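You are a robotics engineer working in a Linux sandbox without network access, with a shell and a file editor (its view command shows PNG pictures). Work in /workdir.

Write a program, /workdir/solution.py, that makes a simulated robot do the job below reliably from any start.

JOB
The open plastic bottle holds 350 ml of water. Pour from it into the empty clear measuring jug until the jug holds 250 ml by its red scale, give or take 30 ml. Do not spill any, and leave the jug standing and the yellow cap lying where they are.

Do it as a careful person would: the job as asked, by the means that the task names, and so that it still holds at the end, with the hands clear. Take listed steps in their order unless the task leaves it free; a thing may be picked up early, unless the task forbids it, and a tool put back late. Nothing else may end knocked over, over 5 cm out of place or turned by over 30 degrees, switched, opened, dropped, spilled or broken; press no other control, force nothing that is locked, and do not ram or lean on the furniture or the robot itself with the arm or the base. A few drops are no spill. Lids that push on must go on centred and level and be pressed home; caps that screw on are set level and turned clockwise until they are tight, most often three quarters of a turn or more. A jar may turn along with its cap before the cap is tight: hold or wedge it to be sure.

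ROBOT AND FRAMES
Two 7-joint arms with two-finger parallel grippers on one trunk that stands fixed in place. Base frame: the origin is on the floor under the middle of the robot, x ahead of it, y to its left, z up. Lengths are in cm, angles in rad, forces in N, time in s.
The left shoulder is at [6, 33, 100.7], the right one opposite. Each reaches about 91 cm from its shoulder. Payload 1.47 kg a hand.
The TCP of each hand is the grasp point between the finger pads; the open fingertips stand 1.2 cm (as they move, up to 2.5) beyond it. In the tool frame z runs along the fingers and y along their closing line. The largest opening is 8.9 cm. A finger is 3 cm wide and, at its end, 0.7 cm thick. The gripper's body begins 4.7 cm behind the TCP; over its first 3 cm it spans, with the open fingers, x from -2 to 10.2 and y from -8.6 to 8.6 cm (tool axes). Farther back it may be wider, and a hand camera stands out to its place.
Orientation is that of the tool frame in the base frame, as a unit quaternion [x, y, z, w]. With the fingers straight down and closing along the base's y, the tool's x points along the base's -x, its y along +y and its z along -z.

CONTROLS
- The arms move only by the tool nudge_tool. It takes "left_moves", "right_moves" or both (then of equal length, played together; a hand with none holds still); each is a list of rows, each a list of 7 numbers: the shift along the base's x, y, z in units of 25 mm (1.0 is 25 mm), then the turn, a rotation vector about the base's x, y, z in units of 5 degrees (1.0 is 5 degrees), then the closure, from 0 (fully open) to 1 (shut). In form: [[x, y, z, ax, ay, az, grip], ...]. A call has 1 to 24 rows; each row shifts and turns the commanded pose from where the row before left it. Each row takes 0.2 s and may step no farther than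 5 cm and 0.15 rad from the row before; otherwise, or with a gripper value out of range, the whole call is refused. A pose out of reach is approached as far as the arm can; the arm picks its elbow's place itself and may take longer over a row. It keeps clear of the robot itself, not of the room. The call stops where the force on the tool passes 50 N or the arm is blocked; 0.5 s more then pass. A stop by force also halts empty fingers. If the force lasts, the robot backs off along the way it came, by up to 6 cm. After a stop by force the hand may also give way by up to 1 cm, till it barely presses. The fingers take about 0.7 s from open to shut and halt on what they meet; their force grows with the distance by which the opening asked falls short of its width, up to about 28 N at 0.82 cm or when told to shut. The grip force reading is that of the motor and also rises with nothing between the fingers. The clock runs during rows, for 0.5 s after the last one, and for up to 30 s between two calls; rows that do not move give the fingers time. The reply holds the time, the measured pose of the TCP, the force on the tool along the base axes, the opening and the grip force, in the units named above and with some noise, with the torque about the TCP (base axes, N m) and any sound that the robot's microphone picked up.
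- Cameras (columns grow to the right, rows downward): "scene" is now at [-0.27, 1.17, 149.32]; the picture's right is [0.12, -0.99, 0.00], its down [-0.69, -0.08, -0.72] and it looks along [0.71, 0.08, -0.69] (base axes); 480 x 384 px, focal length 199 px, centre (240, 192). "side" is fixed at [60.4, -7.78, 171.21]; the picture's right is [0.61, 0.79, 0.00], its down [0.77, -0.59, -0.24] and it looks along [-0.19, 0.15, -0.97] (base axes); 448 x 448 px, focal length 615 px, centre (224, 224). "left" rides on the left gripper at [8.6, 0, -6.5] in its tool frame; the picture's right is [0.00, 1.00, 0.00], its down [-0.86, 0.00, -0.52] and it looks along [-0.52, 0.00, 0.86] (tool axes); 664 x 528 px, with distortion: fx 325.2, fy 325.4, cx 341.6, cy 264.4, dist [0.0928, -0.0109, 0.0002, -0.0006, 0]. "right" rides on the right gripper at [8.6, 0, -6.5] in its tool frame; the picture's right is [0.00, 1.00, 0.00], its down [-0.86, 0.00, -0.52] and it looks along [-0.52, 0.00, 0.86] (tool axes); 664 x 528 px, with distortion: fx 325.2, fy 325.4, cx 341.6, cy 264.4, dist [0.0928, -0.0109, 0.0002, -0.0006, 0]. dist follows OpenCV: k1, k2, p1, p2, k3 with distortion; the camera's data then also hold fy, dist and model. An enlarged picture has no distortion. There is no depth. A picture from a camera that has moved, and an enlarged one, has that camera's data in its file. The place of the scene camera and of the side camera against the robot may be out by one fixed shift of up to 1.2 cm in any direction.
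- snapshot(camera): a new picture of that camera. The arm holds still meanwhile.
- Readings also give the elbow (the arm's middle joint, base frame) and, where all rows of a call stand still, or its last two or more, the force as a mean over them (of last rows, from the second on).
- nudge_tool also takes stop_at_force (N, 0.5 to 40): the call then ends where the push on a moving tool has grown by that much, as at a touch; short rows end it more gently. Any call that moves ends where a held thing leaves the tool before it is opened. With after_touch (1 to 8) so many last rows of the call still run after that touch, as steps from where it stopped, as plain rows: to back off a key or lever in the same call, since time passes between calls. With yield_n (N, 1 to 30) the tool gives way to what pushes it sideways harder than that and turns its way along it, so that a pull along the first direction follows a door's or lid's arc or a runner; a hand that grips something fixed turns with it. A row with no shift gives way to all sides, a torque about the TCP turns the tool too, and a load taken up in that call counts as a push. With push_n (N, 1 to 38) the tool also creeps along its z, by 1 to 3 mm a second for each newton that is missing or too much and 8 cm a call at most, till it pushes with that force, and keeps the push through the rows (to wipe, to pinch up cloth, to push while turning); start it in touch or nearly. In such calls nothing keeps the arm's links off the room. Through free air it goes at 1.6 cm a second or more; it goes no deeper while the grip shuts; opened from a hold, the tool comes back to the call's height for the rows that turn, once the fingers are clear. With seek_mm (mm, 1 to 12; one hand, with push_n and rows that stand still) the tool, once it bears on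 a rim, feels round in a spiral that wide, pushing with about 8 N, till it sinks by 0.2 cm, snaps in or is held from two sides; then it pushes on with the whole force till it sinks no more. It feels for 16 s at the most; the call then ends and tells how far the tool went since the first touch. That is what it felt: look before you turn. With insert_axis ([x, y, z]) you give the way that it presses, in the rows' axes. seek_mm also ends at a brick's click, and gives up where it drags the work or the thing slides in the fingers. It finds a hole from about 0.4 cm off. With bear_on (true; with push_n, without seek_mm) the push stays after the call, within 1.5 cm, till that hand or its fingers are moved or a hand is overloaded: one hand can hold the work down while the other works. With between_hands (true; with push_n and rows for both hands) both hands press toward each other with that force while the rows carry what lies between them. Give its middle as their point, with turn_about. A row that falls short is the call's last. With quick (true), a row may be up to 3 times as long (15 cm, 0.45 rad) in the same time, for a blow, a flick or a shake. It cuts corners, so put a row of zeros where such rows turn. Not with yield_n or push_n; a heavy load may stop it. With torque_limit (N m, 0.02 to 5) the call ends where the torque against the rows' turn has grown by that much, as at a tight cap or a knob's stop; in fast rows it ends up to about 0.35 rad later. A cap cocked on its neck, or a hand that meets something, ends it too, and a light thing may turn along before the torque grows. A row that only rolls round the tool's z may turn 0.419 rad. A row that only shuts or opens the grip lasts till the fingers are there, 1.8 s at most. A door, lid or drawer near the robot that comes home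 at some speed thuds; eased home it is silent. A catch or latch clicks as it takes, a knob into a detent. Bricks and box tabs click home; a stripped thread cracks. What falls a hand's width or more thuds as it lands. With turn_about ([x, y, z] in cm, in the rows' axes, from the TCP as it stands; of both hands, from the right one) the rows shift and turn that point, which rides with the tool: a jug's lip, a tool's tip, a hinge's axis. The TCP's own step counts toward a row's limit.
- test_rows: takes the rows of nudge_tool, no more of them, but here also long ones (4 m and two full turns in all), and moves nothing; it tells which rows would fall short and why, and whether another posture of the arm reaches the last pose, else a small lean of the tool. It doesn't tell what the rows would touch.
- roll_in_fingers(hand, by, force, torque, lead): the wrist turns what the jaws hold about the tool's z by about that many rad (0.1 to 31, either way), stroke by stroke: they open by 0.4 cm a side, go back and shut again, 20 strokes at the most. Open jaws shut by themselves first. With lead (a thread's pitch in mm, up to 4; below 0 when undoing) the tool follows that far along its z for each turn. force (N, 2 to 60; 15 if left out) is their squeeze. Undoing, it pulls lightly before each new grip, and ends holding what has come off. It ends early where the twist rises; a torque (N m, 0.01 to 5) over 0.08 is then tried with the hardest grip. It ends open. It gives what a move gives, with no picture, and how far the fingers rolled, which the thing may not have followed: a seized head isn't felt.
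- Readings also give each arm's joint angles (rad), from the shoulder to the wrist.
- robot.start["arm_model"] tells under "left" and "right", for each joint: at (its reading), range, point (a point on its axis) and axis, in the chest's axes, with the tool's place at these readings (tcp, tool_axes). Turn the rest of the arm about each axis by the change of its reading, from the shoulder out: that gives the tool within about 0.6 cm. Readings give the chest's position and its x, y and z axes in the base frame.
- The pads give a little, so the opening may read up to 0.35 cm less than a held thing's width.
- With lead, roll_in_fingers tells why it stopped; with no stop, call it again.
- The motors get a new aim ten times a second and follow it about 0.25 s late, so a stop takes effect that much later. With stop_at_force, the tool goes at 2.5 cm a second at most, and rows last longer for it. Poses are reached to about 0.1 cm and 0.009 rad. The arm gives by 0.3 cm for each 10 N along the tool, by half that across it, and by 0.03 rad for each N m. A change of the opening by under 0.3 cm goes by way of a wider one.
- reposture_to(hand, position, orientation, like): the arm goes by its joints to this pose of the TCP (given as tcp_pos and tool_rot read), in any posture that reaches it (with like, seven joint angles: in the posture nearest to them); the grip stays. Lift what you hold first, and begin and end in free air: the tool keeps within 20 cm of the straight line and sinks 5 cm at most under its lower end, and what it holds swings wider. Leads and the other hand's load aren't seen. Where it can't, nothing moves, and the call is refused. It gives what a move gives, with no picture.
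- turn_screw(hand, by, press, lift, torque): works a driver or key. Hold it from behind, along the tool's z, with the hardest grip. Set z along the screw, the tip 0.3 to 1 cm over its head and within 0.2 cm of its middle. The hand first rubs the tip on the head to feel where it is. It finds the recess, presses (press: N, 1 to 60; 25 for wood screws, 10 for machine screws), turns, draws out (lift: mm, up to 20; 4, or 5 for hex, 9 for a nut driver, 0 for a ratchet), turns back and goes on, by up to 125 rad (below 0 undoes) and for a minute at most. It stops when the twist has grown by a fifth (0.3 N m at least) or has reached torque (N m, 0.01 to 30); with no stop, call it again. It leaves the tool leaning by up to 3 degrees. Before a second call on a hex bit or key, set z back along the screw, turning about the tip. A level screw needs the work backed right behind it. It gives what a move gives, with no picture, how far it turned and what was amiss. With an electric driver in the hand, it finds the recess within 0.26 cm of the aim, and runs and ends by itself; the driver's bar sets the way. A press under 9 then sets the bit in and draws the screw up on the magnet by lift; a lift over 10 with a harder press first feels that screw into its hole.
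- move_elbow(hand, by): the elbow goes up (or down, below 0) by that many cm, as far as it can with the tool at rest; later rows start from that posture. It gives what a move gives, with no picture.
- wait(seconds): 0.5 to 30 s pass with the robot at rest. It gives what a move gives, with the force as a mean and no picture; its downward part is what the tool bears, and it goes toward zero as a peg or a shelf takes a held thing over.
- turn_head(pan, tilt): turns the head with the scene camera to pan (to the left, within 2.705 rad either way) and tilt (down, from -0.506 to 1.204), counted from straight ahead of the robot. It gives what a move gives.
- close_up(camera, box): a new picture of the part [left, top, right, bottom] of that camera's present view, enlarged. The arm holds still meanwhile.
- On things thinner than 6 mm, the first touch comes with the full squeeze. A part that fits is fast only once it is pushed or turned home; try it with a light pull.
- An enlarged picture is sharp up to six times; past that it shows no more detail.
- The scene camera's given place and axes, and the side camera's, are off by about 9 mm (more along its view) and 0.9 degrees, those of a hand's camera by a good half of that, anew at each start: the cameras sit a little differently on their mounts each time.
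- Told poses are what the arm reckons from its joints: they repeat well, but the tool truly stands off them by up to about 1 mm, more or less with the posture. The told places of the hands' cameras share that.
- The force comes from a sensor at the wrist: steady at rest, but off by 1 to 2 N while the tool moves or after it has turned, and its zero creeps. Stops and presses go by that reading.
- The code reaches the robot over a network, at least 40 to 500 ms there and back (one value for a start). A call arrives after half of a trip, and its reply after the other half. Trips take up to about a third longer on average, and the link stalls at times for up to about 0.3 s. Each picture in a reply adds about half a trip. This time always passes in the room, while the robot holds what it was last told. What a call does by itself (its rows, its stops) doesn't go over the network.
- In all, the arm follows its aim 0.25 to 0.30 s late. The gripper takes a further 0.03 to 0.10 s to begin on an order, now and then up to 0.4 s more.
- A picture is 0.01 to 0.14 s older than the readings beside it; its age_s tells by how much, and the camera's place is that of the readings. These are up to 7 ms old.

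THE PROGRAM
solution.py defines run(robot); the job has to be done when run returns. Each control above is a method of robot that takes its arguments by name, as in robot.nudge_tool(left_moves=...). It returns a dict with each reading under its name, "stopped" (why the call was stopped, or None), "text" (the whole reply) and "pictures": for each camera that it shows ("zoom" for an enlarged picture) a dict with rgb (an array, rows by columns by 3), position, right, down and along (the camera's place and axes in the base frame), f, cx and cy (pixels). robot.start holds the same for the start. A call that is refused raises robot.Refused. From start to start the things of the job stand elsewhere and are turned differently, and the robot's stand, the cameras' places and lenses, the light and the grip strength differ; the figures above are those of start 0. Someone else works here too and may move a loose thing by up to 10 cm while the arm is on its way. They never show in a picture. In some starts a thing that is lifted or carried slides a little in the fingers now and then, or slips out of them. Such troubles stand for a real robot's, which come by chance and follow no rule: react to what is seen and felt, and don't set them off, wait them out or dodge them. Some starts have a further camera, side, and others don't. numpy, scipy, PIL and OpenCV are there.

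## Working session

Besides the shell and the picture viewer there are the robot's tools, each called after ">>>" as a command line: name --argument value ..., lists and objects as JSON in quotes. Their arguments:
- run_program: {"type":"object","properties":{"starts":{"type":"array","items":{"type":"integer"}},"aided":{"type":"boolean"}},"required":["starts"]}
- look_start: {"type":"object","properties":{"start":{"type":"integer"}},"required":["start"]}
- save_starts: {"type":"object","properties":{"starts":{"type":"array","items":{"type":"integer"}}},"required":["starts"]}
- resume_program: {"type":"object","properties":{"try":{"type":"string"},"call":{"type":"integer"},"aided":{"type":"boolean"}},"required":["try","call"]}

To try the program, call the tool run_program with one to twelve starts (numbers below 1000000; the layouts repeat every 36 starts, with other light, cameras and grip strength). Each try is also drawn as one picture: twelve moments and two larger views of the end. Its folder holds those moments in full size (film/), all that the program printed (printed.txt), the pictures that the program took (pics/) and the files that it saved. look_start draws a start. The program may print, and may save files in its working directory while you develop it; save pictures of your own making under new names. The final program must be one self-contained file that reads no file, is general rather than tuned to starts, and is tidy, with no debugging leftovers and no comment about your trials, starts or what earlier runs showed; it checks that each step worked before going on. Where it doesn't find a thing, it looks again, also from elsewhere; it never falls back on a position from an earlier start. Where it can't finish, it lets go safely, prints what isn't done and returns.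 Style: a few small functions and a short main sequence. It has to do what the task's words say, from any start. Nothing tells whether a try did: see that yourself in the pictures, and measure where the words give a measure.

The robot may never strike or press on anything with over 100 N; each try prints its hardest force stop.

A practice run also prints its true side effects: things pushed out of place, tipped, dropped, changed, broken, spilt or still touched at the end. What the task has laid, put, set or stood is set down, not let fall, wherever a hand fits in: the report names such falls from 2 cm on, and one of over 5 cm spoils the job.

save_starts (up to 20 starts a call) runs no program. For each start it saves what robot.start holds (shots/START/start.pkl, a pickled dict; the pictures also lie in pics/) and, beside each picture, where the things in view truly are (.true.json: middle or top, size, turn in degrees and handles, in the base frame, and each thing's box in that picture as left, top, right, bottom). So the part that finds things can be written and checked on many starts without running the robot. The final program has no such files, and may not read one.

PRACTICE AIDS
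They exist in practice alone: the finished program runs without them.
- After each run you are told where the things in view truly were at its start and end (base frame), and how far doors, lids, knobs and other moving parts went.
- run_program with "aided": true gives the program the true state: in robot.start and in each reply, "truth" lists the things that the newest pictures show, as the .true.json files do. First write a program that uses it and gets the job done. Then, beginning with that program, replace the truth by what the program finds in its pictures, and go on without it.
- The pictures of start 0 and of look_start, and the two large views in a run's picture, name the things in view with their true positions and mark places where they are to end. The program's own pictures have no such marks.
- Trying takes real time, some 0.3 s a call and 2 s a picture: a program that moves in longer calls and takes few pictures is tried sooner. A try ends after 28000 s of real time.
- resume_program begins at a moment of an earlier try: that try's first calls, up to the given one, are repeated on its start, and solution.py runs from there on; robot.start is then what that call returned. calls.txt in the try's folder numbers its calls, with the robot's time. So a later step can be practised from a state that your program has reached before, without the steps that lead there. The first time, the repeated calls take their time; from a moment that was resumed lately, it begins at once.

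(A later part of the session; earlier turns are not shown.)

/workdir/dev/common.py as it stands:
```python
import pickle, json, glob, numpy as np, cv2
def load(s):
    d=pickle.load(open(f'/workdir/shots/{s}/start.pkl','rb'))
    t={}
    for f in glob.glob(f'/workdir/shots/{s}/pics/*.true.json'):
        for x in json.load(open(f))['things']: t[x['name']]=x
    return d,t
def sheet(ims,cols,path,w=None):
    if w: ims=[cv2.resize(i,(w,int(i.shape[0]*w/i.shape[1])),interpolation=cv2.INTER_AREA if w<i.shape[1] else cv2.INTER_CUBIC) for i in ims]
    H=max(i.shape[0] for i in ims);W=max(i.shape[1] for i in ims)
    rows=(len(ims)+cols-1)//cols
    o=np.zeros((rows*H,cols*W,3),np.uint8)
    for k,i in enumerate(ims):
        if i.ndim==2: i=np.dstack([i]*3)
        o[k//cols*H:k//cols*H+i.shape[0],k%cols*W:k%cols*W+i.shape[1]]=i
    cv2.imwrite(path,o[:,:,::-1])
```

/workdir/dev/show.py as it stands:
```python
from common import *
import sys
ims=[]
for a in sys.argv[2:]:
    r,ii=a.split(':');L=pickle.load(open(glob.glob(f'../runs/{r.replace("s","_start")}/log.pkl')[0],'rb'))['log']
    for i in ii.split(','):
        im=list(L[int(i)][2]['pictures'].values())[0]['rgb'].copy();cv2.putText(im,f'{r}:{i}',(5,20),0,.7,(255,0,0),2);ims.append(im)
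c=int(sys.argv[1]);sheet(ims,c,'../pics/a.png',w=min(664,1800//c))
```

```bash
cd /workdir/dev; awk '$1>=62 && $1<=100' ../runs/014_start124/log.txt | cut -c1-220; echo; awk '$1>=165 && $1<=240' ../runs/014_start124/log.txt | grep -v see_hold| cut -c1-220; echo;  awk '$1>=170 && $1<=240' ../runs/014_start121/log.txt | cut -c1-200
```

```text
 62  59.8 see_hold [ 0.4  0.  10.4] 5.88 [-0.4 -0.8 -3.6] [84.33  2.06 93.77] [ 0.83  1.3  -0.69  1.14  0.67 -0.47 -0.74]
 63  59.8 fit JUG table 12 [-0.85 -0.14 -0.  ] 0.49 
 65  61.9 see_hold [ 0.4  0.  10.4] 5.88 [-0.7 -0.9 -3.6] [84.62  0.39 94.  ] [ 0.85  1.39 -0.81  1.07  0.66 -0.45 -0.83]
 67  63.6 watch tilt 62.2 g 394 R [-0.28 -0.43  0.04] 0.62 J [ 0.13 -0.08 -0.  ] 0.48 ml 0 [ 2.   -0.28  0.8   0.21  6.27]
 70  68.0 see_hold [ 0.4  0.  10.4] 5.88 [-0.1 -0.9 -3.5] [84.73  0.46 94.01] [ 0.88  1.46 -0.93  1.04  0.72 -0.43 -0.89]
 72  68.0 watch tilt 70.4 g 352 R [-0.   -0.03  0.03] 0.65 J [-0.33 -0.17 -0.  ] 0.50 ml -1 [1.   0.2  0.79 0.2  2.49] R [-0.18 -0.44  0.2 ] 0.70 J [ 0.03  0.13 -0.  ] 0.55 ml 0 [ 1.   -0.22  0.84  0.14  4.11]
 75  74.3 see_hold [ 0.4  0.  10.4] 5.88 [-0.4 -0.7 -3.6] [84.63  0.47 94.03] [ 0.9   1.5  -1.02  1.05  0.74 -0.43 -0.95]
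 76  74.3 watch tilt 78.0 g 376 R [-0.02 -0.05  0.04] 0.64 J [-0.12 -0.15 -0.  ] 0.50 ml 0 [1.   0.17 0.81 0.21 2.73]
 79  78.2 see_hold [ 0.4  0.  10.4] 5.88 [-0.2 -0.8 -3.4] [84.65  0.49 93.99] [ 0.91  1.52 -1.05  1.04  0.76 -0.42 -0.96]
 81  78.2 watch tilt 80.1 g 354 R [ 0.    0.03 -0.03] 0.65 J [ 0.21 -0.15 -0.  ] 0.45 ml -1 [ 3.   -0.28  0.79  0.24  2.16] R [-0.02 -0.02  0.  ] 0.66 J [-0.27  0.07 -0.  ] 0.48 ml 0 [1.   0.2  0.86 0.17 4.59]
 84  83.6 see_hold [ 0.4  0.  10.4] 5.88 [-0.5 -0.5 -3. ] [84.69  0.54 93.99] [ 0.91  1.53 -1.07  1.04  0.76 -0.42 -0.97]
 89  93.1 see_hold [ 0.4  0.  10.4] 5.88 [-1.  -0.9 -3.1] [81.    7.92 89.05] [ 0.65  1.12 -0.26  1.39  0.68 -0.7  -0.2 ]
 90  93.1 fit JUG table 12 [-0.17  0.01 -0.  ] 0.47 
 92  95.2 see_hold [ 0.4  0.  10.4] 5.88 [-0.7 -0.8 -3.2] [81.03  7.9  88.96] [ 0.65  1.12 -0.26  1.39  0.69 -0.69 -0.2 ]
 93  95.2 fit JUG table 12 [ 0.86 -0.23 -0.  ] 0.46 
 95  97.5 see_hold [ 0.4  0.  10.4] 5.88 [-0.7 -0.5 -2.9] [75.98  5.13 88.97] [ 0.64  0.99 -0.17  1.65  0.46 -0.85 -0.09]
 96  97.5 fit JUG table 12 [-0.27 -0.02 -0.  ] 0.43 
 98  99.7 see_hold [ 0.4  0.  10.4] 5.88 [-0.6 -0.7 -2.9] [70.69  2.08 89.01] [ 0.64  0.89 -0.12  1.85  0.31 -0.95 -0.04]
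 99  99.7 fit JUG table 12 [ 0.86 -0.17 -0.  ] 0.46 

165 170.8 fit JUG table 12 [-0.95 -0.12 -0.  ] 0.56 
168 173.1 fit JUG table 12 [-0.41 -0.24 -0.  ] 0.54 
171 175.6 fit JUG table 12 [-0.6  -0.21 -0.  ] 0.54 
175 179.5 watch tilt 61.6 g 353 R [-0.   -0.03  0.03] 0.66 J [-0.   -0.17 -0.  ] 0.48 ml -1 [ 3.   -0.1   0.79  0.27  1.41] R [-0.   -0.03  0.03] 0.64 J [-0.27  0.07 -0.  ] 0.52 ml -1 [1.   0.26 0.76 0.2  1.05] R [-0.21 
179 184.2 watch tilt 70.6 g 372 R [-0.03 -0.05  0.02] 0.66 J [ 0.16  0.   -0.  ] 0.54 ml 0 [3.   0.14 1.31 0.58 1.17]
183 188.8 watch tilt 77.9 g 374 R [-0.02 -0.02  0.  ] 0.68 J [-0.36 -0.12 -0.  ] 0.49 ml 23 [2.   0.71 1.35 0.91 0.6 ]
187 193.0 watch tilt 80.4 g 346 R [ 0.02  0.02 -0.  ] 0.68 J [-0.39 -0.09 -0.  ] 0.49 ml 25 [1.   0.68 1.34 0.82 0.63]
191 197.0 watch tilt 82.0 g 340 R [ 0.01 -0.    0.03] 0.67 J [-0.39 -0.09 -0.  ] 0.55 ml 0 [2.   0.11 1.13 0.43 1.2 ]
195 201.4 watch tilt 84.1 g 344 R [-0.04 -0.04  0.01] 0.68 J [-0.09 -0.06 -0.  ] 0.50 ml 84 [ 2.   -0.1   1.15  0.78  1.41]
199 205.8 watch tilt 86.0 g 309 R [ 0.02  0.02 -0.  ] 0.68 J [-0.13 -0.12 -0.  ] 0.54 ml 95 [ 2.   -0.07  1.13  1.5   1.56]
203 210.2 watch tilt 87.8 g 266 R [0.03 0.02 0.02] 0.68 J [ 0.08 -0.03 -0.  ] 0.52 ml 141 [ 2.   -0.34  1.15  1.57  2.16]
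207 214.2 watch tilt 89.3 g 235 R [-0.02 -0.02  0.01] 0.70 J [ 0.1  -0.12 -0.  ] 0.55 ml 182 [ 2.   -0.34  1.08  1.59  2.7 ]
211 218.2 watch tilt 90.2 g 232 R [-0.01 -0.   -0.03] 0.70 J [-0.18 -0.03 -0.  ] 0.54 ml 208 [ 2.   -0.04  1.14  1.59  3.03]
215 221.9 watch tilt 91.0 g 201 R [-0.01 -0.02  0.04] 0.69 J [-0.27  0.   -0.  ] 0.51 ml 217 [2.   0.11 1.19 1.48 3.15]
219 225.9 watch tilt 91.6 g 162 R [-0.02 -0.02  0.01] 0.70 J [-0.42  0.   -0.  ] 0.50 ml 229 [2.   0.32 1.11 1.6  3.3 ]
223 230.0 watch tilt 91.5 g 175 R [0. 0. 0.] 0.70 J [ 0.12 -0.09 -0.  ] 0.50 ml 241 [ 2.   -0.28  1.11  1.65  3.45]
227 233.9 watch tilt 92.0 g 166 R [ 0.02  0.02 -0.01] 0.69 J [-0.1   0.06 -0.  ] 0.52 ml 236 [ 2.   -0.1   1.01  1.79  3.39]
231 237.9 watch tilt 92.3 g 166 R [0.01 0.   0.03] 0.70 J [-0.08  0.09 -0.  ] 0.54 ml 238 [ 3.   -0.13  1.03  1.79  3.42]
235 241.7 watch tilt 92.5 g 174 R [-0.01 -0.   -0.03] 0.71 J [-0.42  0.03 -0.  ] 0.52 ml 243 [2.   0.23 1.03 1.78 3.48]
238 247.0 watch tilt 62.0 g 134 R [ 0.07  0.09 -0.01] 0.63 J [-0.24  0.03 -0.  ] 0.58 ml 257 [ 3.   -0.1   1.07  1.68  3.66]

171 197.9 fit RING space 3.0 [  2.34   0.56 -10.02] 0.33 
171 197.9 see_hold [2.34 0.56 9.88] 5.92 [ 1.7 -1.5 -1.8] [70.38 35.36 94.06] [ 0.68  1.   -0.46  1.77  1.24 -1.06 -1.83]
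172 197.9 fit JUG table 11 [2.13 1.29 0.  ] 0.33 MISS
173 197.9 watch tilt 90.6 g 172 R [-0.14 -0.1  -0.01] 0.36 R [-0.09 -0.14 -0.04] 0.35 J [2.38 1.39 0.  ] 0.43 ml 220 [ 3.   -0.25  1.38  1.27  3.18]
176 203.9 fit RING space 3.0 [ 2.36  0.6  -9.99] 0.33 MISS
176 203.9 see_hold [2.34 0.56 9.88] 5.92 [ 1.6 -1.4 -1.7] [70.35 35.27 93.93] [ 0.68  1.   -0.46  1.76  1.24 -1.06 -1.84]
177 203.9 fit JUG table 11 [2.07 1.23 0.  ] 0.31 MISS
178 203.9 watch tilt 91.4 g 157 R [0.02 0.02 0.01] 0.37 R [-0.01  0.02  0.03] 0.35 J [2.36 1.34 0.  ] 0.46 ml 234 [ 2.   -0.25  1.38  1.21  3.36]
181 209.8 fit RING space 3.0 [  2.41   0.57 -10.02] 0.33 
181 209.8 see_hold [2.41 0.57 9.88] 5.92 [ 1.8 -1.3 -1.6] [70.38 35.34 93.99] [ 0.68  1.01 -0.46  1.76  1.24 -1.07 -1.83]
183 209.8 watch tilt 91.5 g 145 R [-0.05 -0.06 -0.04] 0.37 J [2.3  1.22 0.  ] 0.34 ml -1 [ 2.   -0.13  0.54  0.81  3.36] R [-0.03 -0.09 -0.06] 0.35 J [2.37 1.11 0.  ] 0.44 ml 241 [ 1.   -0.01  1.38  1
186 216.0 fit RING space 3.0 [  2.48   0.6  -10.03] 0.33 
186 216.0 see_hold [2.48 0.6  9.87] 5.92 [ 1.8 -1.8 -1.6] [70.37 35.36 94.04] [ 0.68  1.   -0.46  1.76  1.24 -1.06 -1.84]
187 216.0 fit JUG table 11 [2.7  1.29 0.  ] 0.33 MISS
188 216.0 fit RING view 4 [0. 0. 0.] 0.33 MISS
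188 216.0 watch tilt 91.8 g 163 R [-0.02 -0.    0.02] 0.37 J [2.44 1.52 0.  ] 0.47 ml 248 [ 3.   -0.25  1.4   1.44  3.54]
191 223.0 fit JUG table 11 [3.08 2.07 0.  ] 0.32 MISS
192 223.0 watch tilt 62.0 g 47 R [-0.59 -0.44  0.2 ] 0.47 R [0.11 0.18 0.2 ] 0.46 J [2.44 1.43 0.  ] 0.46 ml 255 [ 2.   -0.55  1.41  1.64  3.63]
194 230.5 fit RING space 3.0 [ 0.5  -0.1  -9.58] 0.35 
194 230.5 see_hold [ 0.5  -0.1  10.32] 5.92 [ 1.8 -2.   0.6] [62.22 38.19 89.6 ] [ 0.52  0.78 -0.19  2.09  1.24 -1.14 -0.22]
195 230.5 fit JUG table 12 [2.6  2.14 0.  ] 0.52 
197 233.2 fit RING space 3.0 [ -0.11  -0.15 -10.  ] 0.70 
197 233.2 see_hold [-0.11 -0.15  9.9 ] 5.92 [ 1.7 -1.5  0.1] [62.12 38.25 89.04] [ 0.52  0.8  -0.19  2.09  1.23 -1.15 -0.2 ]
198 233.2 fit JUG table 12 [2.51 2.14 0.  ] 0.51 
200 235.8 fit RING space 3.0 [ -0.63  -0.18 -10.71] 0.65 
200 235.8 see_hold [-0.63 -0.18  9.19] 5.92 [ 1.7 -1.8  0.8] [60.88 32.68 89.07] [ 0.58  0.75 -0.15  2.21  1.12 -1.19 -0.11]
201 235.8 fit JUG table 12 [2.45 2.14 0.  ] 0.50 
203 238.7 fit RING space 3.0 [ -0.61  -0.17 -10.68] 0.66 
203 238.7 see_hold [-0.61 -0.17  9.22] 5.92 [ 1.5 -1.8  1.1] [59.71 27.22 89.16] [ 0.64  0.71 -0.12  2.3   1.   -1.23 -0.05]
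204 238.7 fit JUG table 12 [2.97 2.2  0.  ] 0.41 
206 241.3 fit RING space 3.0 [ -0.6   -0.13 -10.67] 0.66 
206 241.3 see_hold [-0.6  -0.13  9.23] 5.92 [ 1.4 -1.2  1.1] [58.59 21.76 88.97] [ 0.68  0.7  -0.09  2.36  0.9  -1.28 -0.02]
207 241.3 fit JUG table 12 [2.64 2.17 0.  ] 0.30 MISS
208 241.3 fit JUG table 12 [2.36 1.22 0.  ] 0.47 
210 245.4 fit RING space 3.0 [ -0.55  -0.07 -10.71] 0.67 
210 245.4 see_hold [-0.55 -0.07  9.19] 5.92 [ 1.4 -1.9  1.4] [57.51 16.21 89.13] [ 0.72  0.68 -0.07  2.39  0.79 -1.29 -0.01]
211 245.4 fit JUG table 12 [2.93 2.24 0.  ] 0.38 
213 248.2 fit RING space 3.0 [ -0.61  -0.06 -10.68] 0.68 
213 248.2 see_hold [-0.61 -0.06  9.22] 5.92 [ 1.6 -2.1  1.9] [56.16 10.65 89.11] [ 0.77  0.68 -0.04  2.39  0.7  -1.3  -0.02]
214 248.2 fit JUG table 12 [2.96 2.3  0.  ] 0.38 
216 251.0 fit RING space 3.0 [ -0.76   0.01 -11.18] 0.67 
216 251.0 see_hold [-0.76  0.01  8.72] 5.92 [ 1.1 -2.4  1.8] [55.16  5.25 88.99] [ 0.79  0.69 -0.02  2.37  0.59 -1.29 -0.02]
217 251.0 fit JUG table 12 [2.84 2.24 0.  ] 0.43 
219 253.8 fit RING space 3.0 [ -0.76   0.01 -11.18] 0.67 
219 253.8 see_hold [-0.76  0.01  8.72] 5.92 [ 1.2 -1.9  2.3] [53.86 -0.26 89.07] [ 0.81  0.7  -0.01  2.34  0.44 -1.28 -0.02]
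220 253.8 fit JUG table 12 [2.9  2.24 0.  ] 0.38 
222 256.6 fit RING space 3.0 [ -0.91   0.02 -11.43] 0.65 
222 256.6 see_hold [-0.91  0.02  8.47] 5.92 [ 1.3 -2.   2.3] [52.82 -5.82 89.1 ] [ 0.83  0.72  0.    2.28  0.33 -1.23 -0.04]
223 256.6 fit JUG table 12 [2.78 2.27 0.  ] 0.36 
225 259.3 fit RING space 3.0 [ -0.92   0.02 -11.44] 0.66 
225 259.3 see_hold [-0.92  0.02  8.46] 5.92 [ 1.4 -2.2  2.3] [ 51.55 -11.17  89.07] [ 0.83  0.74  0.01  2.2   0.17 -1.18 -0.04]
226 259.3 fit JUG table 12 [2.9  2.27 0.  ] 0.33 MISS
227 259.3 fit JUG table 12 [2.44 1.23 0.  ] 0.52 
229 263.4 fit RING space 3.0 [ -0.91   0.11 -11.43] 0.61 
229 263.4 see_hold [-0.91  0.11  8.47] 5.92 [ 0.7 -2.   2.1] [ 50.43 -16.75  89.06] [ 0.81  0.79  0.04  2.08 -0.   -1.1  -0.01]
230 263.4 fit RING space 3.0 [ -0.92   0.11 -11.43] 0.61 
230 263.4 see_hold [-0.92  0.11  8.47] 5.92 [ 0.7 -2.   2.1] [ 50.43 -16.75  89.06] [ 0.81  0.79  0.04  2.08 -0.   -1.1  -0.01]
```

```bash
cd /workdir/dev; awk '$1>=13 && $1<=130' ../runs/014_start121/log.txt | grep -v see_hold | cut -c1-150; cat ../runs/01[1-4]*/log.txt | grep "RING space 3.0" | sed 's/.*\] //' | cut -c1-3 | sort | uniq -c; python show.py 3 014s121:24,171,197 014s124:71,72,183
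```

```text
 13   5.0 fit JUG table 5 [0.26 2.21 0.  ] 0.51 
 13   5.0 plan_job left cost 0.31 yaw -0.84 [ 50.12 -15.99] [79.58 15.49]
 15  18.7 fit JUG table 12 [0.31 0.78 0.  ] 0.29 MISS
 16  18.7 fit JUG table 12 [-1.04 -0.44  0.  ] 0.29 MISS
 17  18.7 fit RING table 6 [ 50.89 -17.05  75.  ] 0.38 
 19  23.9 fit JUG table 12 [0.29 0.78 0.  ] 0.54 
 20  23.9 fit RING space 1.4 [ 50.68 -16.93  75.19] 0.64 
 22  26.2 fit RING view 1.4 [ 50.69 -17.05  75.1 ] 0.63 
 26  31.4 fit RING space 3.0 [ 0.47  0.05 -9.44] 0.30 MISS
 27  31.4 fit JUG table 12 [0.34 0.81 0.  ] 0.36 
 28  31.4 fit JUG table 12 [0.29 0.81 0.  ] 0.37 
 30  35.6 fit RING space 3.0 [ 0.52  0.06 -9.47] 0.30 MISS
 31  35.6 fit JUG table 12 [0.32 0.81 0.  ] 0.42 
 33  38.6 fit RING space 3.0 [ 0.82  0.02 -9.52] 0.30 MISS
 34  38.6 fit JUG table 12 [0.23 0.81 0.  ] 0.44 
 36  41.5 fit RING space 3.0 [ 0.6   0.02 -9.48] 0.31 MISS
 37  41.5 fit JUG table 12 [0.29 0.78 0.  ] 0.47 
 39  44.4 fit RING space 3.0 [ 1.38 -0.1  -9.73] 0.31 MISS
 40  44.4 fit JUG table 12 [0.29 0.78 0.  ] 0.52 
 42  47.3 fit RING space 3.0 [ 1.26 -0.1  -9.62] 0.30 MISS
 43  47.3 fit JUG table 12 [0.2  0.78 0.  ] 0.47 
 45  50.2 fit RING space 3.0 [ 0.67 -0.04 -9.48] 0.31 MISS
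 46  50.2 fit JUG table 12 [0.6  0.81 0.  ] 0.39 
 48  52.7 fit RING space 3.0 [ 0.59 -0.08 -9.49] 0.31 MISS
 49  52.7 fit JUG table 12 [0.24 0.81 0.  ] 0.38 
 51  55.1 fit RING space 3.0 [ 0.59 -0.14 -9.49] 0.31 MISS
 52  55.1 fit JUG table 12 [0.21 0.81 0.  ] 0.52 
 54  57.6 fit RING space 3.0 [ 0.8  -0.08 -9.56] 0.31 MISS
 55  57.6 fit JUG table 12 [0.24 0.81 0.  ] 0.57 
 57  60.1 fit RING space 3.0 [ 0.51 -0.1  -9.58] 0.35 
 58  60.1 fit JUG table 12 [0.27 0.78 0.  ] 0.61 
 60  62.6 fit RING space 3.0 [ 0.52 -0.07 -9.54] 0.35 
 61  62.6 fit JUG table 12 [0.3  0.78 0.  ] 0.58 
 63  65.5 fit RING space 3.0 [ 0.59 -0.07 -9.58] 0.35 
 64  65.5 fit JUG table 12 [0.24 0.78 0.  ] 0.49 
 66  68.2 fit RING space 3.0 [ 0.63 -0.06 -9.5 ] 0.34 
 67  68.2 fit JUG table 12 [0.31 0.78 0.  ] 0.44 
 69  71.1 fit RING space 3.0 [ 0.43 -0.02 -9.54] 0.35 
 70  71.1 fit JUG table 12 [0.31 0.78 0.  ] 0.40 
 72  73.7 fit RING space 3.0 [ 1.92  0.37 -9.91] 0.35 
 75  75.8 fit RING view 4 [ 0.06 -0.23 -1.1 ] 0.26 MISS
 75  75.8 watch tilt 62.0 g 286 R [-0.62 -0.48 -0.41] 0.58 J [1.7  1.12 0.  ] 0.38 ml -1 [2.   0.05 0.75 0.28 3.75] J [0.52 0.81 0.  ] 0.55 ml 0 [ 3. 
 78  81.6 fit RING space 3.0 [ 2.    0.45 -9.92] 0.35 
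 80  81.6 watch tilt 70.9 g 307 R [-0.1  -0.07  0.  ] 0.60 J [1.78 1.36 0.  ] 0.34 ml -1 [3.   0.08 0.59 0.21 3.66] R [-0.11 -0.54 -0.95] 0.53 J [2.12
 83  87.8 fit RING space 3.0 [ 2.02  0.48 -9.9 ] 0.34 
 84  87.8 fit JUG table 11 [2.23 1.15 0.  ] 0.34 MISS
 85  87.8 watch tilt 77.7 g 322 R [ 0.14  0.06 -0.11] 0.46 R [-0.05 -0.07 -0.02] 0.47 J [2.24 1.16 0.  ] 0.46 ml 0 [ 2.   -0.37  1.33  0.46  3.75]
 88  94.0 fit RING space 3.0 [ 1.88  0.38 -9.9 ] 0.35 
 90  94.0 watch tilt 80.0 g 324 R [0.11 0.1  0.04] 0.49 J [1.62 1.   0.  ] 0.37 ml -1 [4.   0.14 0.56 0.18 3.72] R [0.05 0.09 0.06] 0.48 J [2.21 1.13 
 93 100.3 fit RING space 3.0 [ 1.95  0.41 -9.91] 0.34 
 95 100.3 watch tilt 82.1 g 316 R [ 0.   -0.01 -0.04] 0.45 J [1.53 1.03 0.  ] 0.35 ml -1 [4.   0.23 0.6  0.18 3.66] R [-0.01 -0.02 -0.01] 0.43 J [1.64
 98 106.7 fit RING space 3.0 [ 2.15  0.34 -9.96] 0.34 
 99 106.7 fit JUG table 11 [1.91 1.19 0.  ] 0.33 MISS
100 106.7 watch tilt 83.9 g 307 R [-0.05 -0.04 -0.01] 0.37 R [ 0.07 -0.09 -0.22] 0.45 J [2.53 1.17 0.  ] 0.49 ml 0 [ 1.   -0.58  1.48  0.51  3.66]
103 113.1 fit RING space 3.0 [ 2.15  0.37 -9.96] 0.34 
104 113.1 fit JUG table 11 [1.79 0.99 0.  ] 0.32 MISS
105 113.1 watch tilt 85.9 g 252 R [-0.04 -0.02  0.01] 0.34 R [-0.04 -0.03  0.03] 0.41 J [2.26 1.21 0.  ] 0.48 ml 117 [ 3.   -0.37  1.47  1.54  1.86]
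108 120.0 fit RING space 3.0 [ 2.15  0.43 -9.96] 0.33 
109 120.0 fit JUG table 11 [1.95 1.09 0.  ] 0.34 MISS
110 120.0 watch tilt 88.1 g 223 R [-0.03 -0.04 -0.03] 0.34 R [-0.09 -0.06  0.06] 0.40 J [2.51 1.19 0.  ] 0.46 ml 148 [ 2.   -0.4   1.47  1.32  2.25]
113 126.1 fit RING space 3.0 [  2.46   0.54 -10.06] 0.33 
115 126.1 watch tilt 88.8 g 209 R [-0.23 -0.18 -0.03] 0.34 J [2.32 1.25 0.  ] 0.37 ml -1 [ 2.   -0.07  0.59  0.7   2.55] R [-0.11 -0.18 -0.07] 0.39 J 
118 133.5 fit JUG table 11 [1.97 1.66 0.  ] 0.34 MISS
119 133.5 fit RING view 4 [0.16 0.19 0.05] 0.33 MISS
119 133.5 watch tilt 62.3 g 88 R [-0.21 -0.14  0.24] 0.50 J [2.68 1.6  0.  ] 0.46 ml 192 [ 3.   -0.43  1.47  1.66  2.82]
120 133.5 fit JUG table 12 [2.07 1.63 0.  ] 0.31 MISS
121 133.5 fit JUG table 12 [2.8 1.6 0. ] 0.50 
123 139.3 fit RING space 3.0 [ 1.85  0.41 -9.91] 0.34 
126 143.9 fit RING space 3.0 [ 2.02  0.41 -9.89] 0.33 
127 143.9 fit JUG table 11 [1.91 1.2  0.  ] 0.30 MISS
128 143.9 watch tilt 70.8 g 121 R [ 0.39  0.28 -0.05] 0.56 R [0.21 0.4  0.35] 0.49 J [1.88 1.11 0.  ] 0.47 ml 189 [ 3.   -0.43  1.4   1.67  2.79]
     29 0.0
     80 0.1
     24 0.2
     84 0.3
      5 0.4
     32 0.5
    127 0.6
     61 0.7
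      3 0.8Traceback (most recent call last):
  File "/workdir/dev/show.py", line 7, in <module>
    im=list(L[int(i)][2]['pictures'].values())[0]['rgb'].copy();cv2.putText(im,f'{r}:{i}',(5,20),0,.7,(255,0,0),2);ims.append(im)
       ~~~~~~~~~~~~~~~~~~~~~~~~~~~~~~~~~~~~~~~^^^
IndexError: list index out of range
```

View /workdir/pics/a.png

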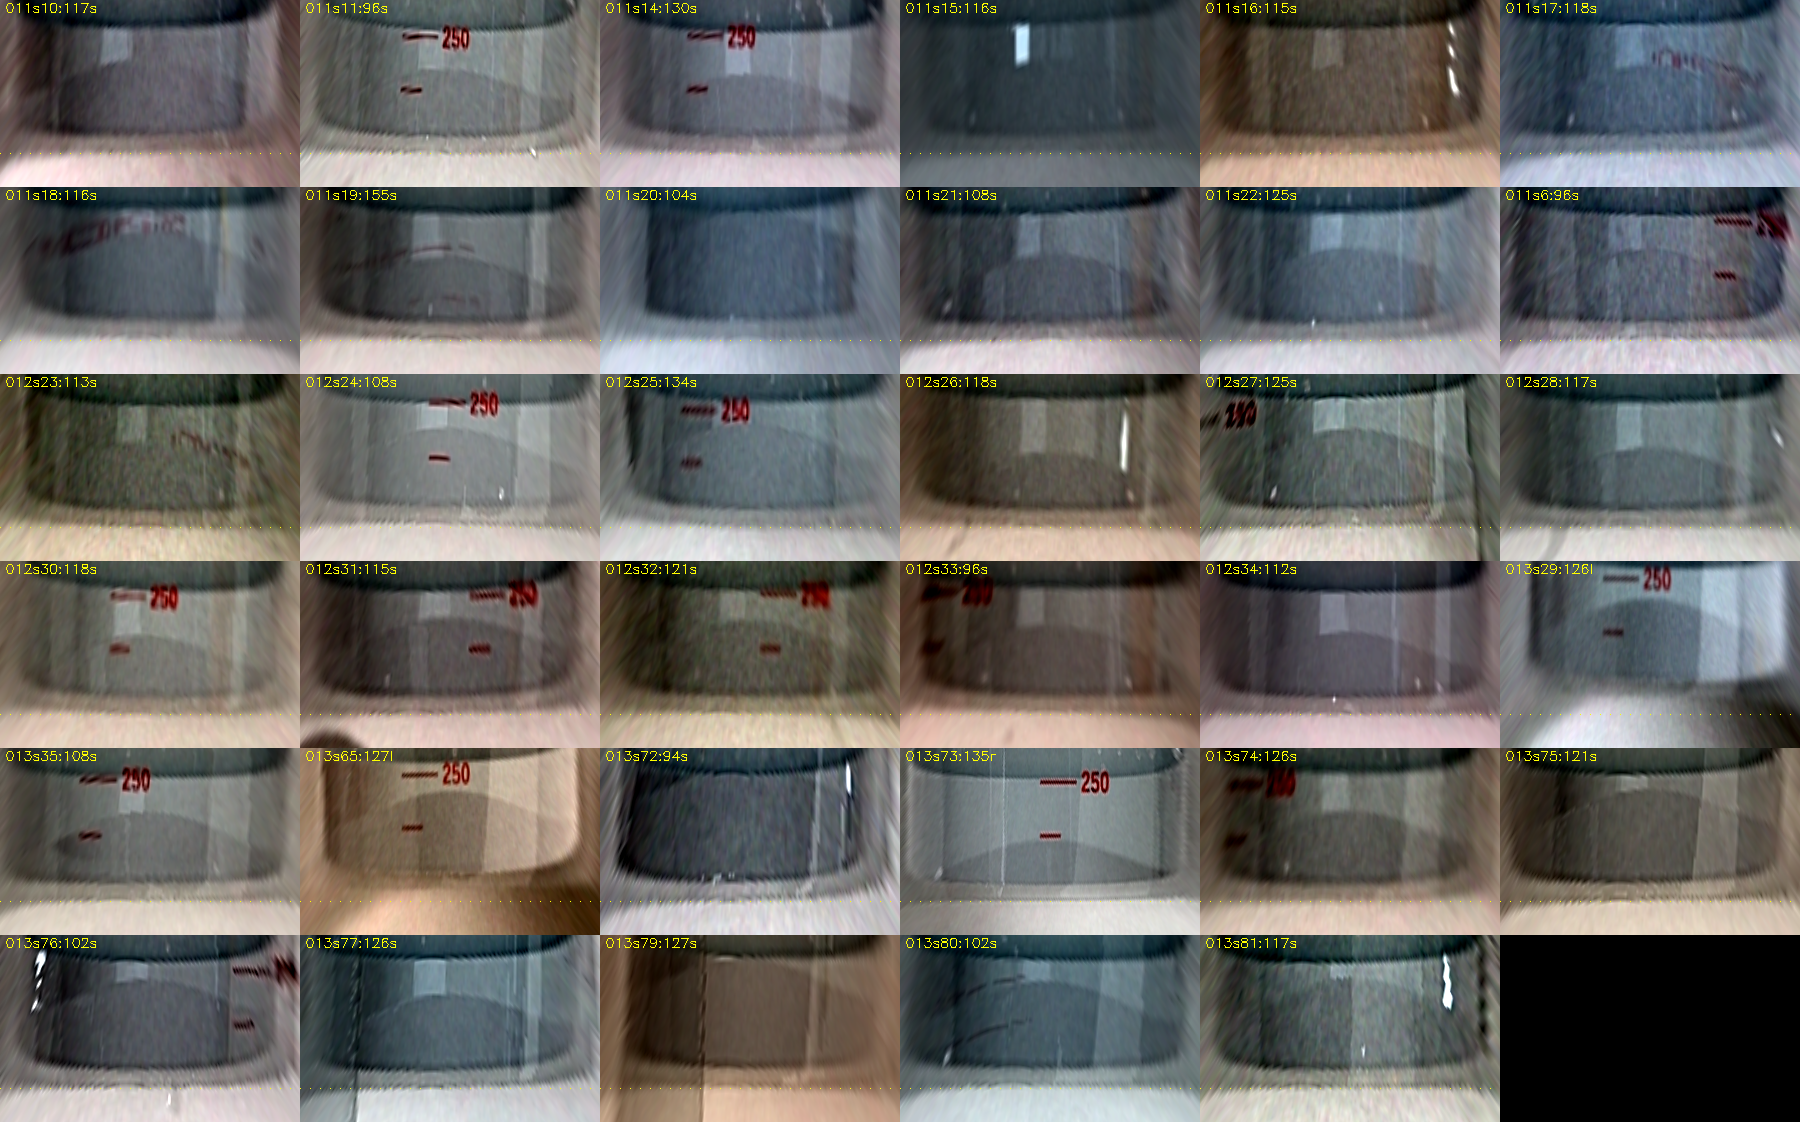

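```bash
cd /workdir/dev; python show.py 3 014s121:17,171,197 014s124:71,72,183; grep "RING space 3.0" ../runs/01[1-4]*/log.txt | grep -v start121 | awk '{s=$NF=="MISS"?$(NF-1):$NF; if (s>0.25 && s<0.56) print}' | cut -c9-; cat ../runs/01[1-4]*/log.txt | grep "RING table 6" | sed 's/.*\] //' | sort | head -12 | paste -s;  cat ../runs/01[1-4]*/log.txt | grep "RING .* 1.4" | sed 's/.*\] //' | sort | head -12 | paste -s; cat ../runs/01[1-4]*/log.txt | grep "RING table 5" | sed 's/.*\] //' | sort | head -32 | paste -s
```

```text
011_start16/log.txt: 25  29.1 fit RING space 3.0 [ 0.9   0.21 -9.62] 0.35 
011_start16/log.txt: 28  32.2 fit RING space 3.0 [ 2.42 -0.23 -9.98] 0.34 
011_start16/log.txt: 30  34.8 fit RING space 3.0 [ 1.68  0.04 -9.82] 0.34 
011_start16/log.txt: 32  37.3 fit RING space 3.0 [ 0.78  0.18 -9.58] 0.35 
011_start16/log.txt: 34  39.9 fit RING space 3.0 [ 0.83  0.22 -9.61] 0.35 
011_start16/log.txt: 36  42.1 fit RING space 3.0 [ 0.83  0.21 -9.61] 0.35 
011_start16/log.txt: 38  44.5 fit RING space 3.0 [ 0.81  0.17 -9.64] 0.35 
011_start16/log.txt: 40  46.9 fit RING space 3.0 [ 0.78  0.21 -9.57] 0.35 
011_start16/log.txt: 42  49.6 fit RING space 3.0 [ 0.83  0.25 -9.61] 0.35 
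011_start16/log.txt: 45  52.8 fit RING space 3.0 [ 0.83  0.2  -9.61] 0.35 
011_start16/log.txt: 47  55.4 fit RING space 3.0 [  2.3   -0.25 -10.02] 0.34 
011_start16/log.txt: 49  58.0 fit RING space 3.0 [ 0.88  0.04 -9.65] 0.35 
011_start16/log.txt: 51  60.5 fit RING space 3.0 [ 0.81  0.1  -9.53] 0.35 
011_start16/log.txt: 53  63.0 fit RING space 3.0 [ 0.83  0.04 -9.61] 0.35 
011_start16/log.txt: 58  70.2 fit RING space 3.0 [ 0.83  0.03 -9.6 ] 0.35 
011_start16/log.txt: 62  76.0 fit RING space 3.0 [  2.83  -0.02 -10.05] 0.32 MISS
011_start16/log.txt: 66  80.9 fit RING space 3.0 [ 2.3  -0.39 -9.93] 0.34 
011_start16/log.txt: 70  85.9 fit RING space 3.0 [ 2.3  -0.36 -9.94] 0.34 
011_start16/log.txt: 74  90.8 fit RING space 3.0 [ 2.3  -0.39 -9.93] 0.33 MISS
011_start16/log.txt: 78  95.8 fit RING space 3.0 [ 1.86 -0.27 -9.83] 0.33 MISS
011_start16/log.txt: 82 100.8 fit RING space 3.0 [ 1.81 -0.24 -9.85] 0.32 MISS
011_start16/log.txt: 87 106.3 fit RING space 3.0 [  2.63  -0.5  -10.01] 0.32 MISS
011_start16/log.txt: 91 111.0 fit RING space 3.0 [  2.68  -0.5  -10.04] 0.33 MISS
011_start16/log.txt: 95 115.6 fit RING space 3.0 [ 1.81 -0.24 -9.85] 0.33 MISS
011_start16/log.txt: 99 120.5 fit RING space 3.0 [  2.82  -0.5  -10.05] 0.32 MISS
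011_start16/log.txt:103 125.1 fit RING space 3.0 [  2.75  -0.5  -10.05] 0.32 MISS
011_start16/log.txt:107 129.6 fit RING space 3.0 [  2.78  -0.54 -10.02] 0.32 MISS
011_start16/log.txt:111 134.3 fit RING space 3.0 [ 1.74 -0.24 -9.84] 0.32 MISS
011_start16/log.txt:117 145.7 fit RING space 3.0 [ 0.84  0.23 -9.61] 0.35 
011_start16/log.txt:120 148.4 fit RING space 3.0 [ 0.84  0.17 -9.61] 0.35 
011_start16/log.txt:122 150.7 fit RING space 3.0 [ 0.91  0.17 -9.61] 0.35 
011_start16/log.txt:124 153.2 fit RING space 3.0 [ 0.84  0.21 -9.61] 0.35 
011_start16/log.txt:126 155.7 fit RING space 3.0 [ 0.89  0.17 -9.64] 0.35 
011_start16/log.txt:128 158.1 fit RING space 3.0 [ 2.28 -0.17 -9.96] 0.35 
011_start16/log.txt:130 160.4 fit RING space 3.0 [ 0.91  0.21 -9.62] 0.35 
011_start16/log.txt:132 162.7 fit RING space 3.0 [ 0.83  0.15 -9.61] 0.35 
011_start16/log.txt:134 165.2 fit RING space 3.0 [ 0.83  0.22 -9.62] 0.35 
011_start16/log.txt:135 165.2 fit RING space 3.0 [ 0.83  0.19 -9.61] 0.35 
011_start22/log.txt: 45  55.4 fit RING space 3.0 [  0.85  -0.31 -11.37] 0.50 
011_start22/log.txt: 56  70.5 fit RING space 3.0 [  0.75  -0.21 -11.39] 0.52 
011_start22/log.txt: 60  76.5 fit RING space 3.0 [  0.36  -0.08 -11.44] 0.55 
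011_start22/log.txt: 65  84.5 fit RING space 3.0 [  0.39  -0.13 -11.41] 0.55 
011_start22/log.txt: 69  91.0 fit RING space 3.0 [  0.28   0.1  -11.36] 0.52 
011_start22/log.txt:117 155.8 fit RING space 3.0 [  0.28   0.11 -11.36] 0.52 
011_start22/log.txt:121 161.3 fit RING space 3.0 [  0.28   0.11 -11.36] 0.51 
012_start25/log.txt: 65  61.8 fit RING space 3.0 [  0.13   0.06 -10.28] 0.31 MISS
012_start30/log.txt: 44  38.9 fit RING space 3.0 [  1.15   0.2  -10.16] 0.29 MISS
012_start30/log.txt: 57  53.5 fit RING space 3.0 [  0.72   0.41 -11.06] 0.51 
012_start30/log.txt: 59  55.6 fit RING space 3.0 [  0.72   0.43 -11.07] 0.51 
012_start30/log.txt: 98  96.6 fit RING space 3.0 [  0.57   0.27 -11.1 ] 0.48 
012_start30/log.txt:102 100.7 fit RING space 3.0 [  0.52   0.27 -11.06] 0.47 
012_start33/log.txt: 98  86.4 fit RING space 3.0 [  2.5   -0.02 -10.24] 0.26 MISS
012_start33/log.txt:101  88.1 fit RING space 3.0 [  2.73  -0.02 -10.25] 0.26 MISS
012_start34/log.txt:133 165.9 fit RING space 3.0 [  6.22   1.84 -11.88] 0.33 MISS
012_start34/log.txt:134 165.9 fit RING space 3.0 [  6.29   1.81 -11.88] 0.32 MISS
013_start73/log.txt: 53  78.5 fit RING space 3.0 [  0.6    0.3  -10.59] 0.34 
013_start80/log.txt: 62  66.9 fit RING space 3.0 [  0.82  -0.1  -10.26] 0.29 MISS
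013_start80/log.txt: 66  71.6 fit RING space 3.0 [  1.43   0.02 -10.34] 0.27 MISS
013_start80/log.txt: 70  76.3 fit RING space 3.0 [  0.78  -0.09 -10.23] 0.29 MISS
013_start80/log.txt: 74  81.0 fit RING space 3.0 [  0.74  -0.08 -10.26] 0.29 MISS
013_start80/log.txt: 78  85.4 fit RING space 3.0 [  0.75  -0.01 -10.26] 0.29 MISS
013_start80/log.txt: 82  89.9 fit RING space 3.0 [  0.78  -0.09 -10.23] 0.29 MISS
013_start80/log.txt: 86  94.4 fit RING space 3.0 [  1.43   0.02 -10.34] 0.27 MISS
013_start80/log.txt: 90  98.7 fit RING space 3.0 [  0.77  -0.09 -10.23] 0.29 MISS
013_start80/log.txt: 94 103.4 fit RING space 3.0 [  0.75  -0.06 -10.26] 0.29 MISS
013_start80/log.txt: 98 108.1 fit RING space 3.0 [  1.43   0.02 -10.33] 0.27 MISS
013_start80/log.txt:104 119.1 fit RING space 3.0 [  0.19   0.23 -10.06] 0.31 MISS
013_start80/log.txt:107 121.2 fit RING space 3.0 [  0.19   0.23 -10.06] 0.31 MISS
013_start80/log.txt:109 123.1 fit RING space 3.0 [  0.16   0.28 -10.1 ] 0.31 MISS
013_start80/log.txt:111 124.9 fit RING space 3.0 [  0.42   0.3  -10.48] 0.49 
013_start80/log.txt:113 127.2 fit RING space 3.0 [  0.29   0.28 -10.48] 0.50 
013_start80/log.txt:115 129.3 fit RING space 3.0 [  0.57   0.33 -10.52] 0.47 
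013_start80/log.txt:116 129.3 fit RING space 3.0 [  0.37   0.27 -10.48] 0.50 
014_start126/log.txt: 45  52.6 fit RING space 3.0 [ 1.45  0.18 -9.89] 0.26 MISS
014_start126/log.txt: 48  55.3 fit RING space 3.0 [  2.6    0.24 -10.09] 0.27 MISS
014_start126/log.txt: 51  57.8 fit RING space 3.0 [  2.52   0.34 -10.16] 0.27 MISS
014_start126/log.txt: 54  60.7 fit RING space 3.0 [  2.59   0.38 -10.08] 0.27 MISS
014_start126/log.txt: 57  63.6 fit RING space 3.0 [  2.11  -0.03 -10.01] 0.27 MISS
014_start126/log.txt: 60  67.5 fit RING space 3.0 [  0.79   0.17 -10.29] 0.48 
0.05 MISS	0.06 MISS	0.38 	0.42 	0.43 	0.44 	0.47 	0.47 	0.47 	0.48 	0.48 	0.49 
0.10 MISS	0.10 MISS	0.11 MISS	0.26 MISS	0.27 MISS	0.27 MISS	0.27 MISS	0.57 	0.58 	0.59 	0.60 	0.60 
0.00 MISS	0.00 MISS	0.00 MISS	0.00 MISS	0.00 MISS	0.01 MISS	0.01 MISS	0.01 MISS	0.02 MISS	0.02 MISS	0.02 MISS	0.14 MISS	0.19 MISS	0.19 MISS	0.20 MISS	0.29 MISS	0.29 MISS	0.40 	0.41 	0.52 	0.55 	0.56 	0.60 	0.63 	0.64 	0.64 	0.64 	0.64 	0.64 	0.64 	0.64 	0.64 
```

View /workdir/pics/a.png

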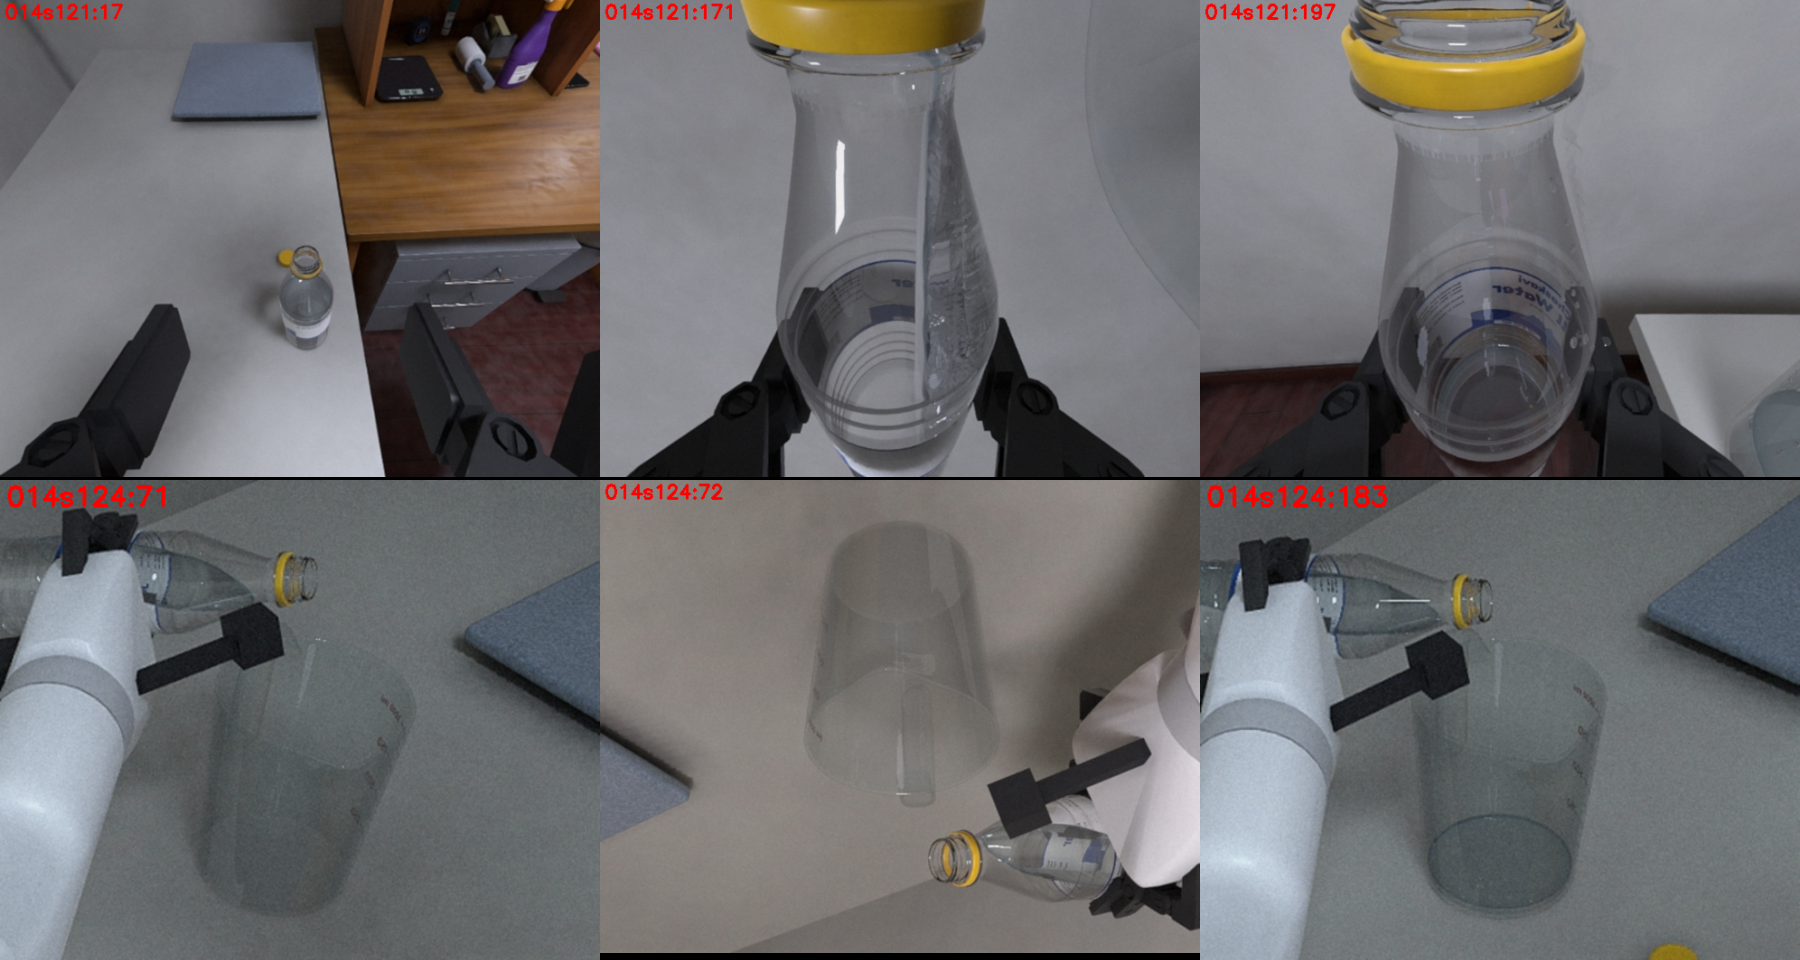

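```bash
cd /workdir/dev; grep -B1 -A1 "fit RING [a-z]* 1.4 .*MISS\|RING table 6 .*MISS" ../runs/01[1-4]*/log.txt | cut -c9-150;  grep "RING table 5 .* 0.[1-4][0-9] " ../runs/01[1-4]*/log.txt | grep -v "\] 0.[5-9]" | cut -c9-150
```

```text
014_start112/log.txt- 15  16.5 fit JUG table 12 [0.65 0.54 0.  ] 0.55 
014_start112/log.txt: 16  16.5 fit RING table 6 [55.99 -3.66 75.  ] 0.05 MISS
014_start112/log.txt- 25  24.5 fit RING table 5 [55.41 -6.21 75.  ] 0.72 

014_start114/log.txt- 15  17.6 fit JUG table 12 [ 1.08 -0.49  0.  ] 0.53 
014_start114/log.txt: 16  17.6 fit RING table 6 [ 72.77 -16.69  75.  ] 0.06 MISS
014_start114/log.txt- 25  25.8 fit RING table 5 [ 74.65 -19.16  75.  ] 0.74 
011_start22/log.txt:  9   5.5 fit RING table 5 [ 52.14 -11.19  75.  ] 0.19 MISS
011_start22/log.txt:167 228.3 fit RING table 5 [ 52.11 -11.24  75.  ] 0.19 MISS
012_start24/log.txt:  9   4.8 fit RING table 5 [39.  -4.7 75. ] 0.40 
012_start24/log.txt:150 129.2 fit RING table 5 [39.1 -4.7 75. ] 0.41 
012_start27/log.txt:  9   5.4 fit RING table 5 [ 56.24 -19.84  75.  ] 0.14 MISS
012_start27/log.txt:167 200.6 fit RING table 5 [ 56.79 -19.95  75.  ] 0.20 MISS
013_start74/log.txt:  9   5.0 fit RING table 5 [38.46 -5.56 75.  ] 0.29 MISS
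013_start74/log.txt:170 184.0 fit RING table 5 [38.51 -5.49 75.  ] 0.29 MISS
```

```bash
cd /workdir/dev; python show.py 2 011s22:9 012s24:9 012s27:9 013s74:9;  grep "RING .* 1.4 .*MISS" ../runs/01[1-4]*/log.txt | cut -c9-150 | head -3
```

```text
(no output)
```

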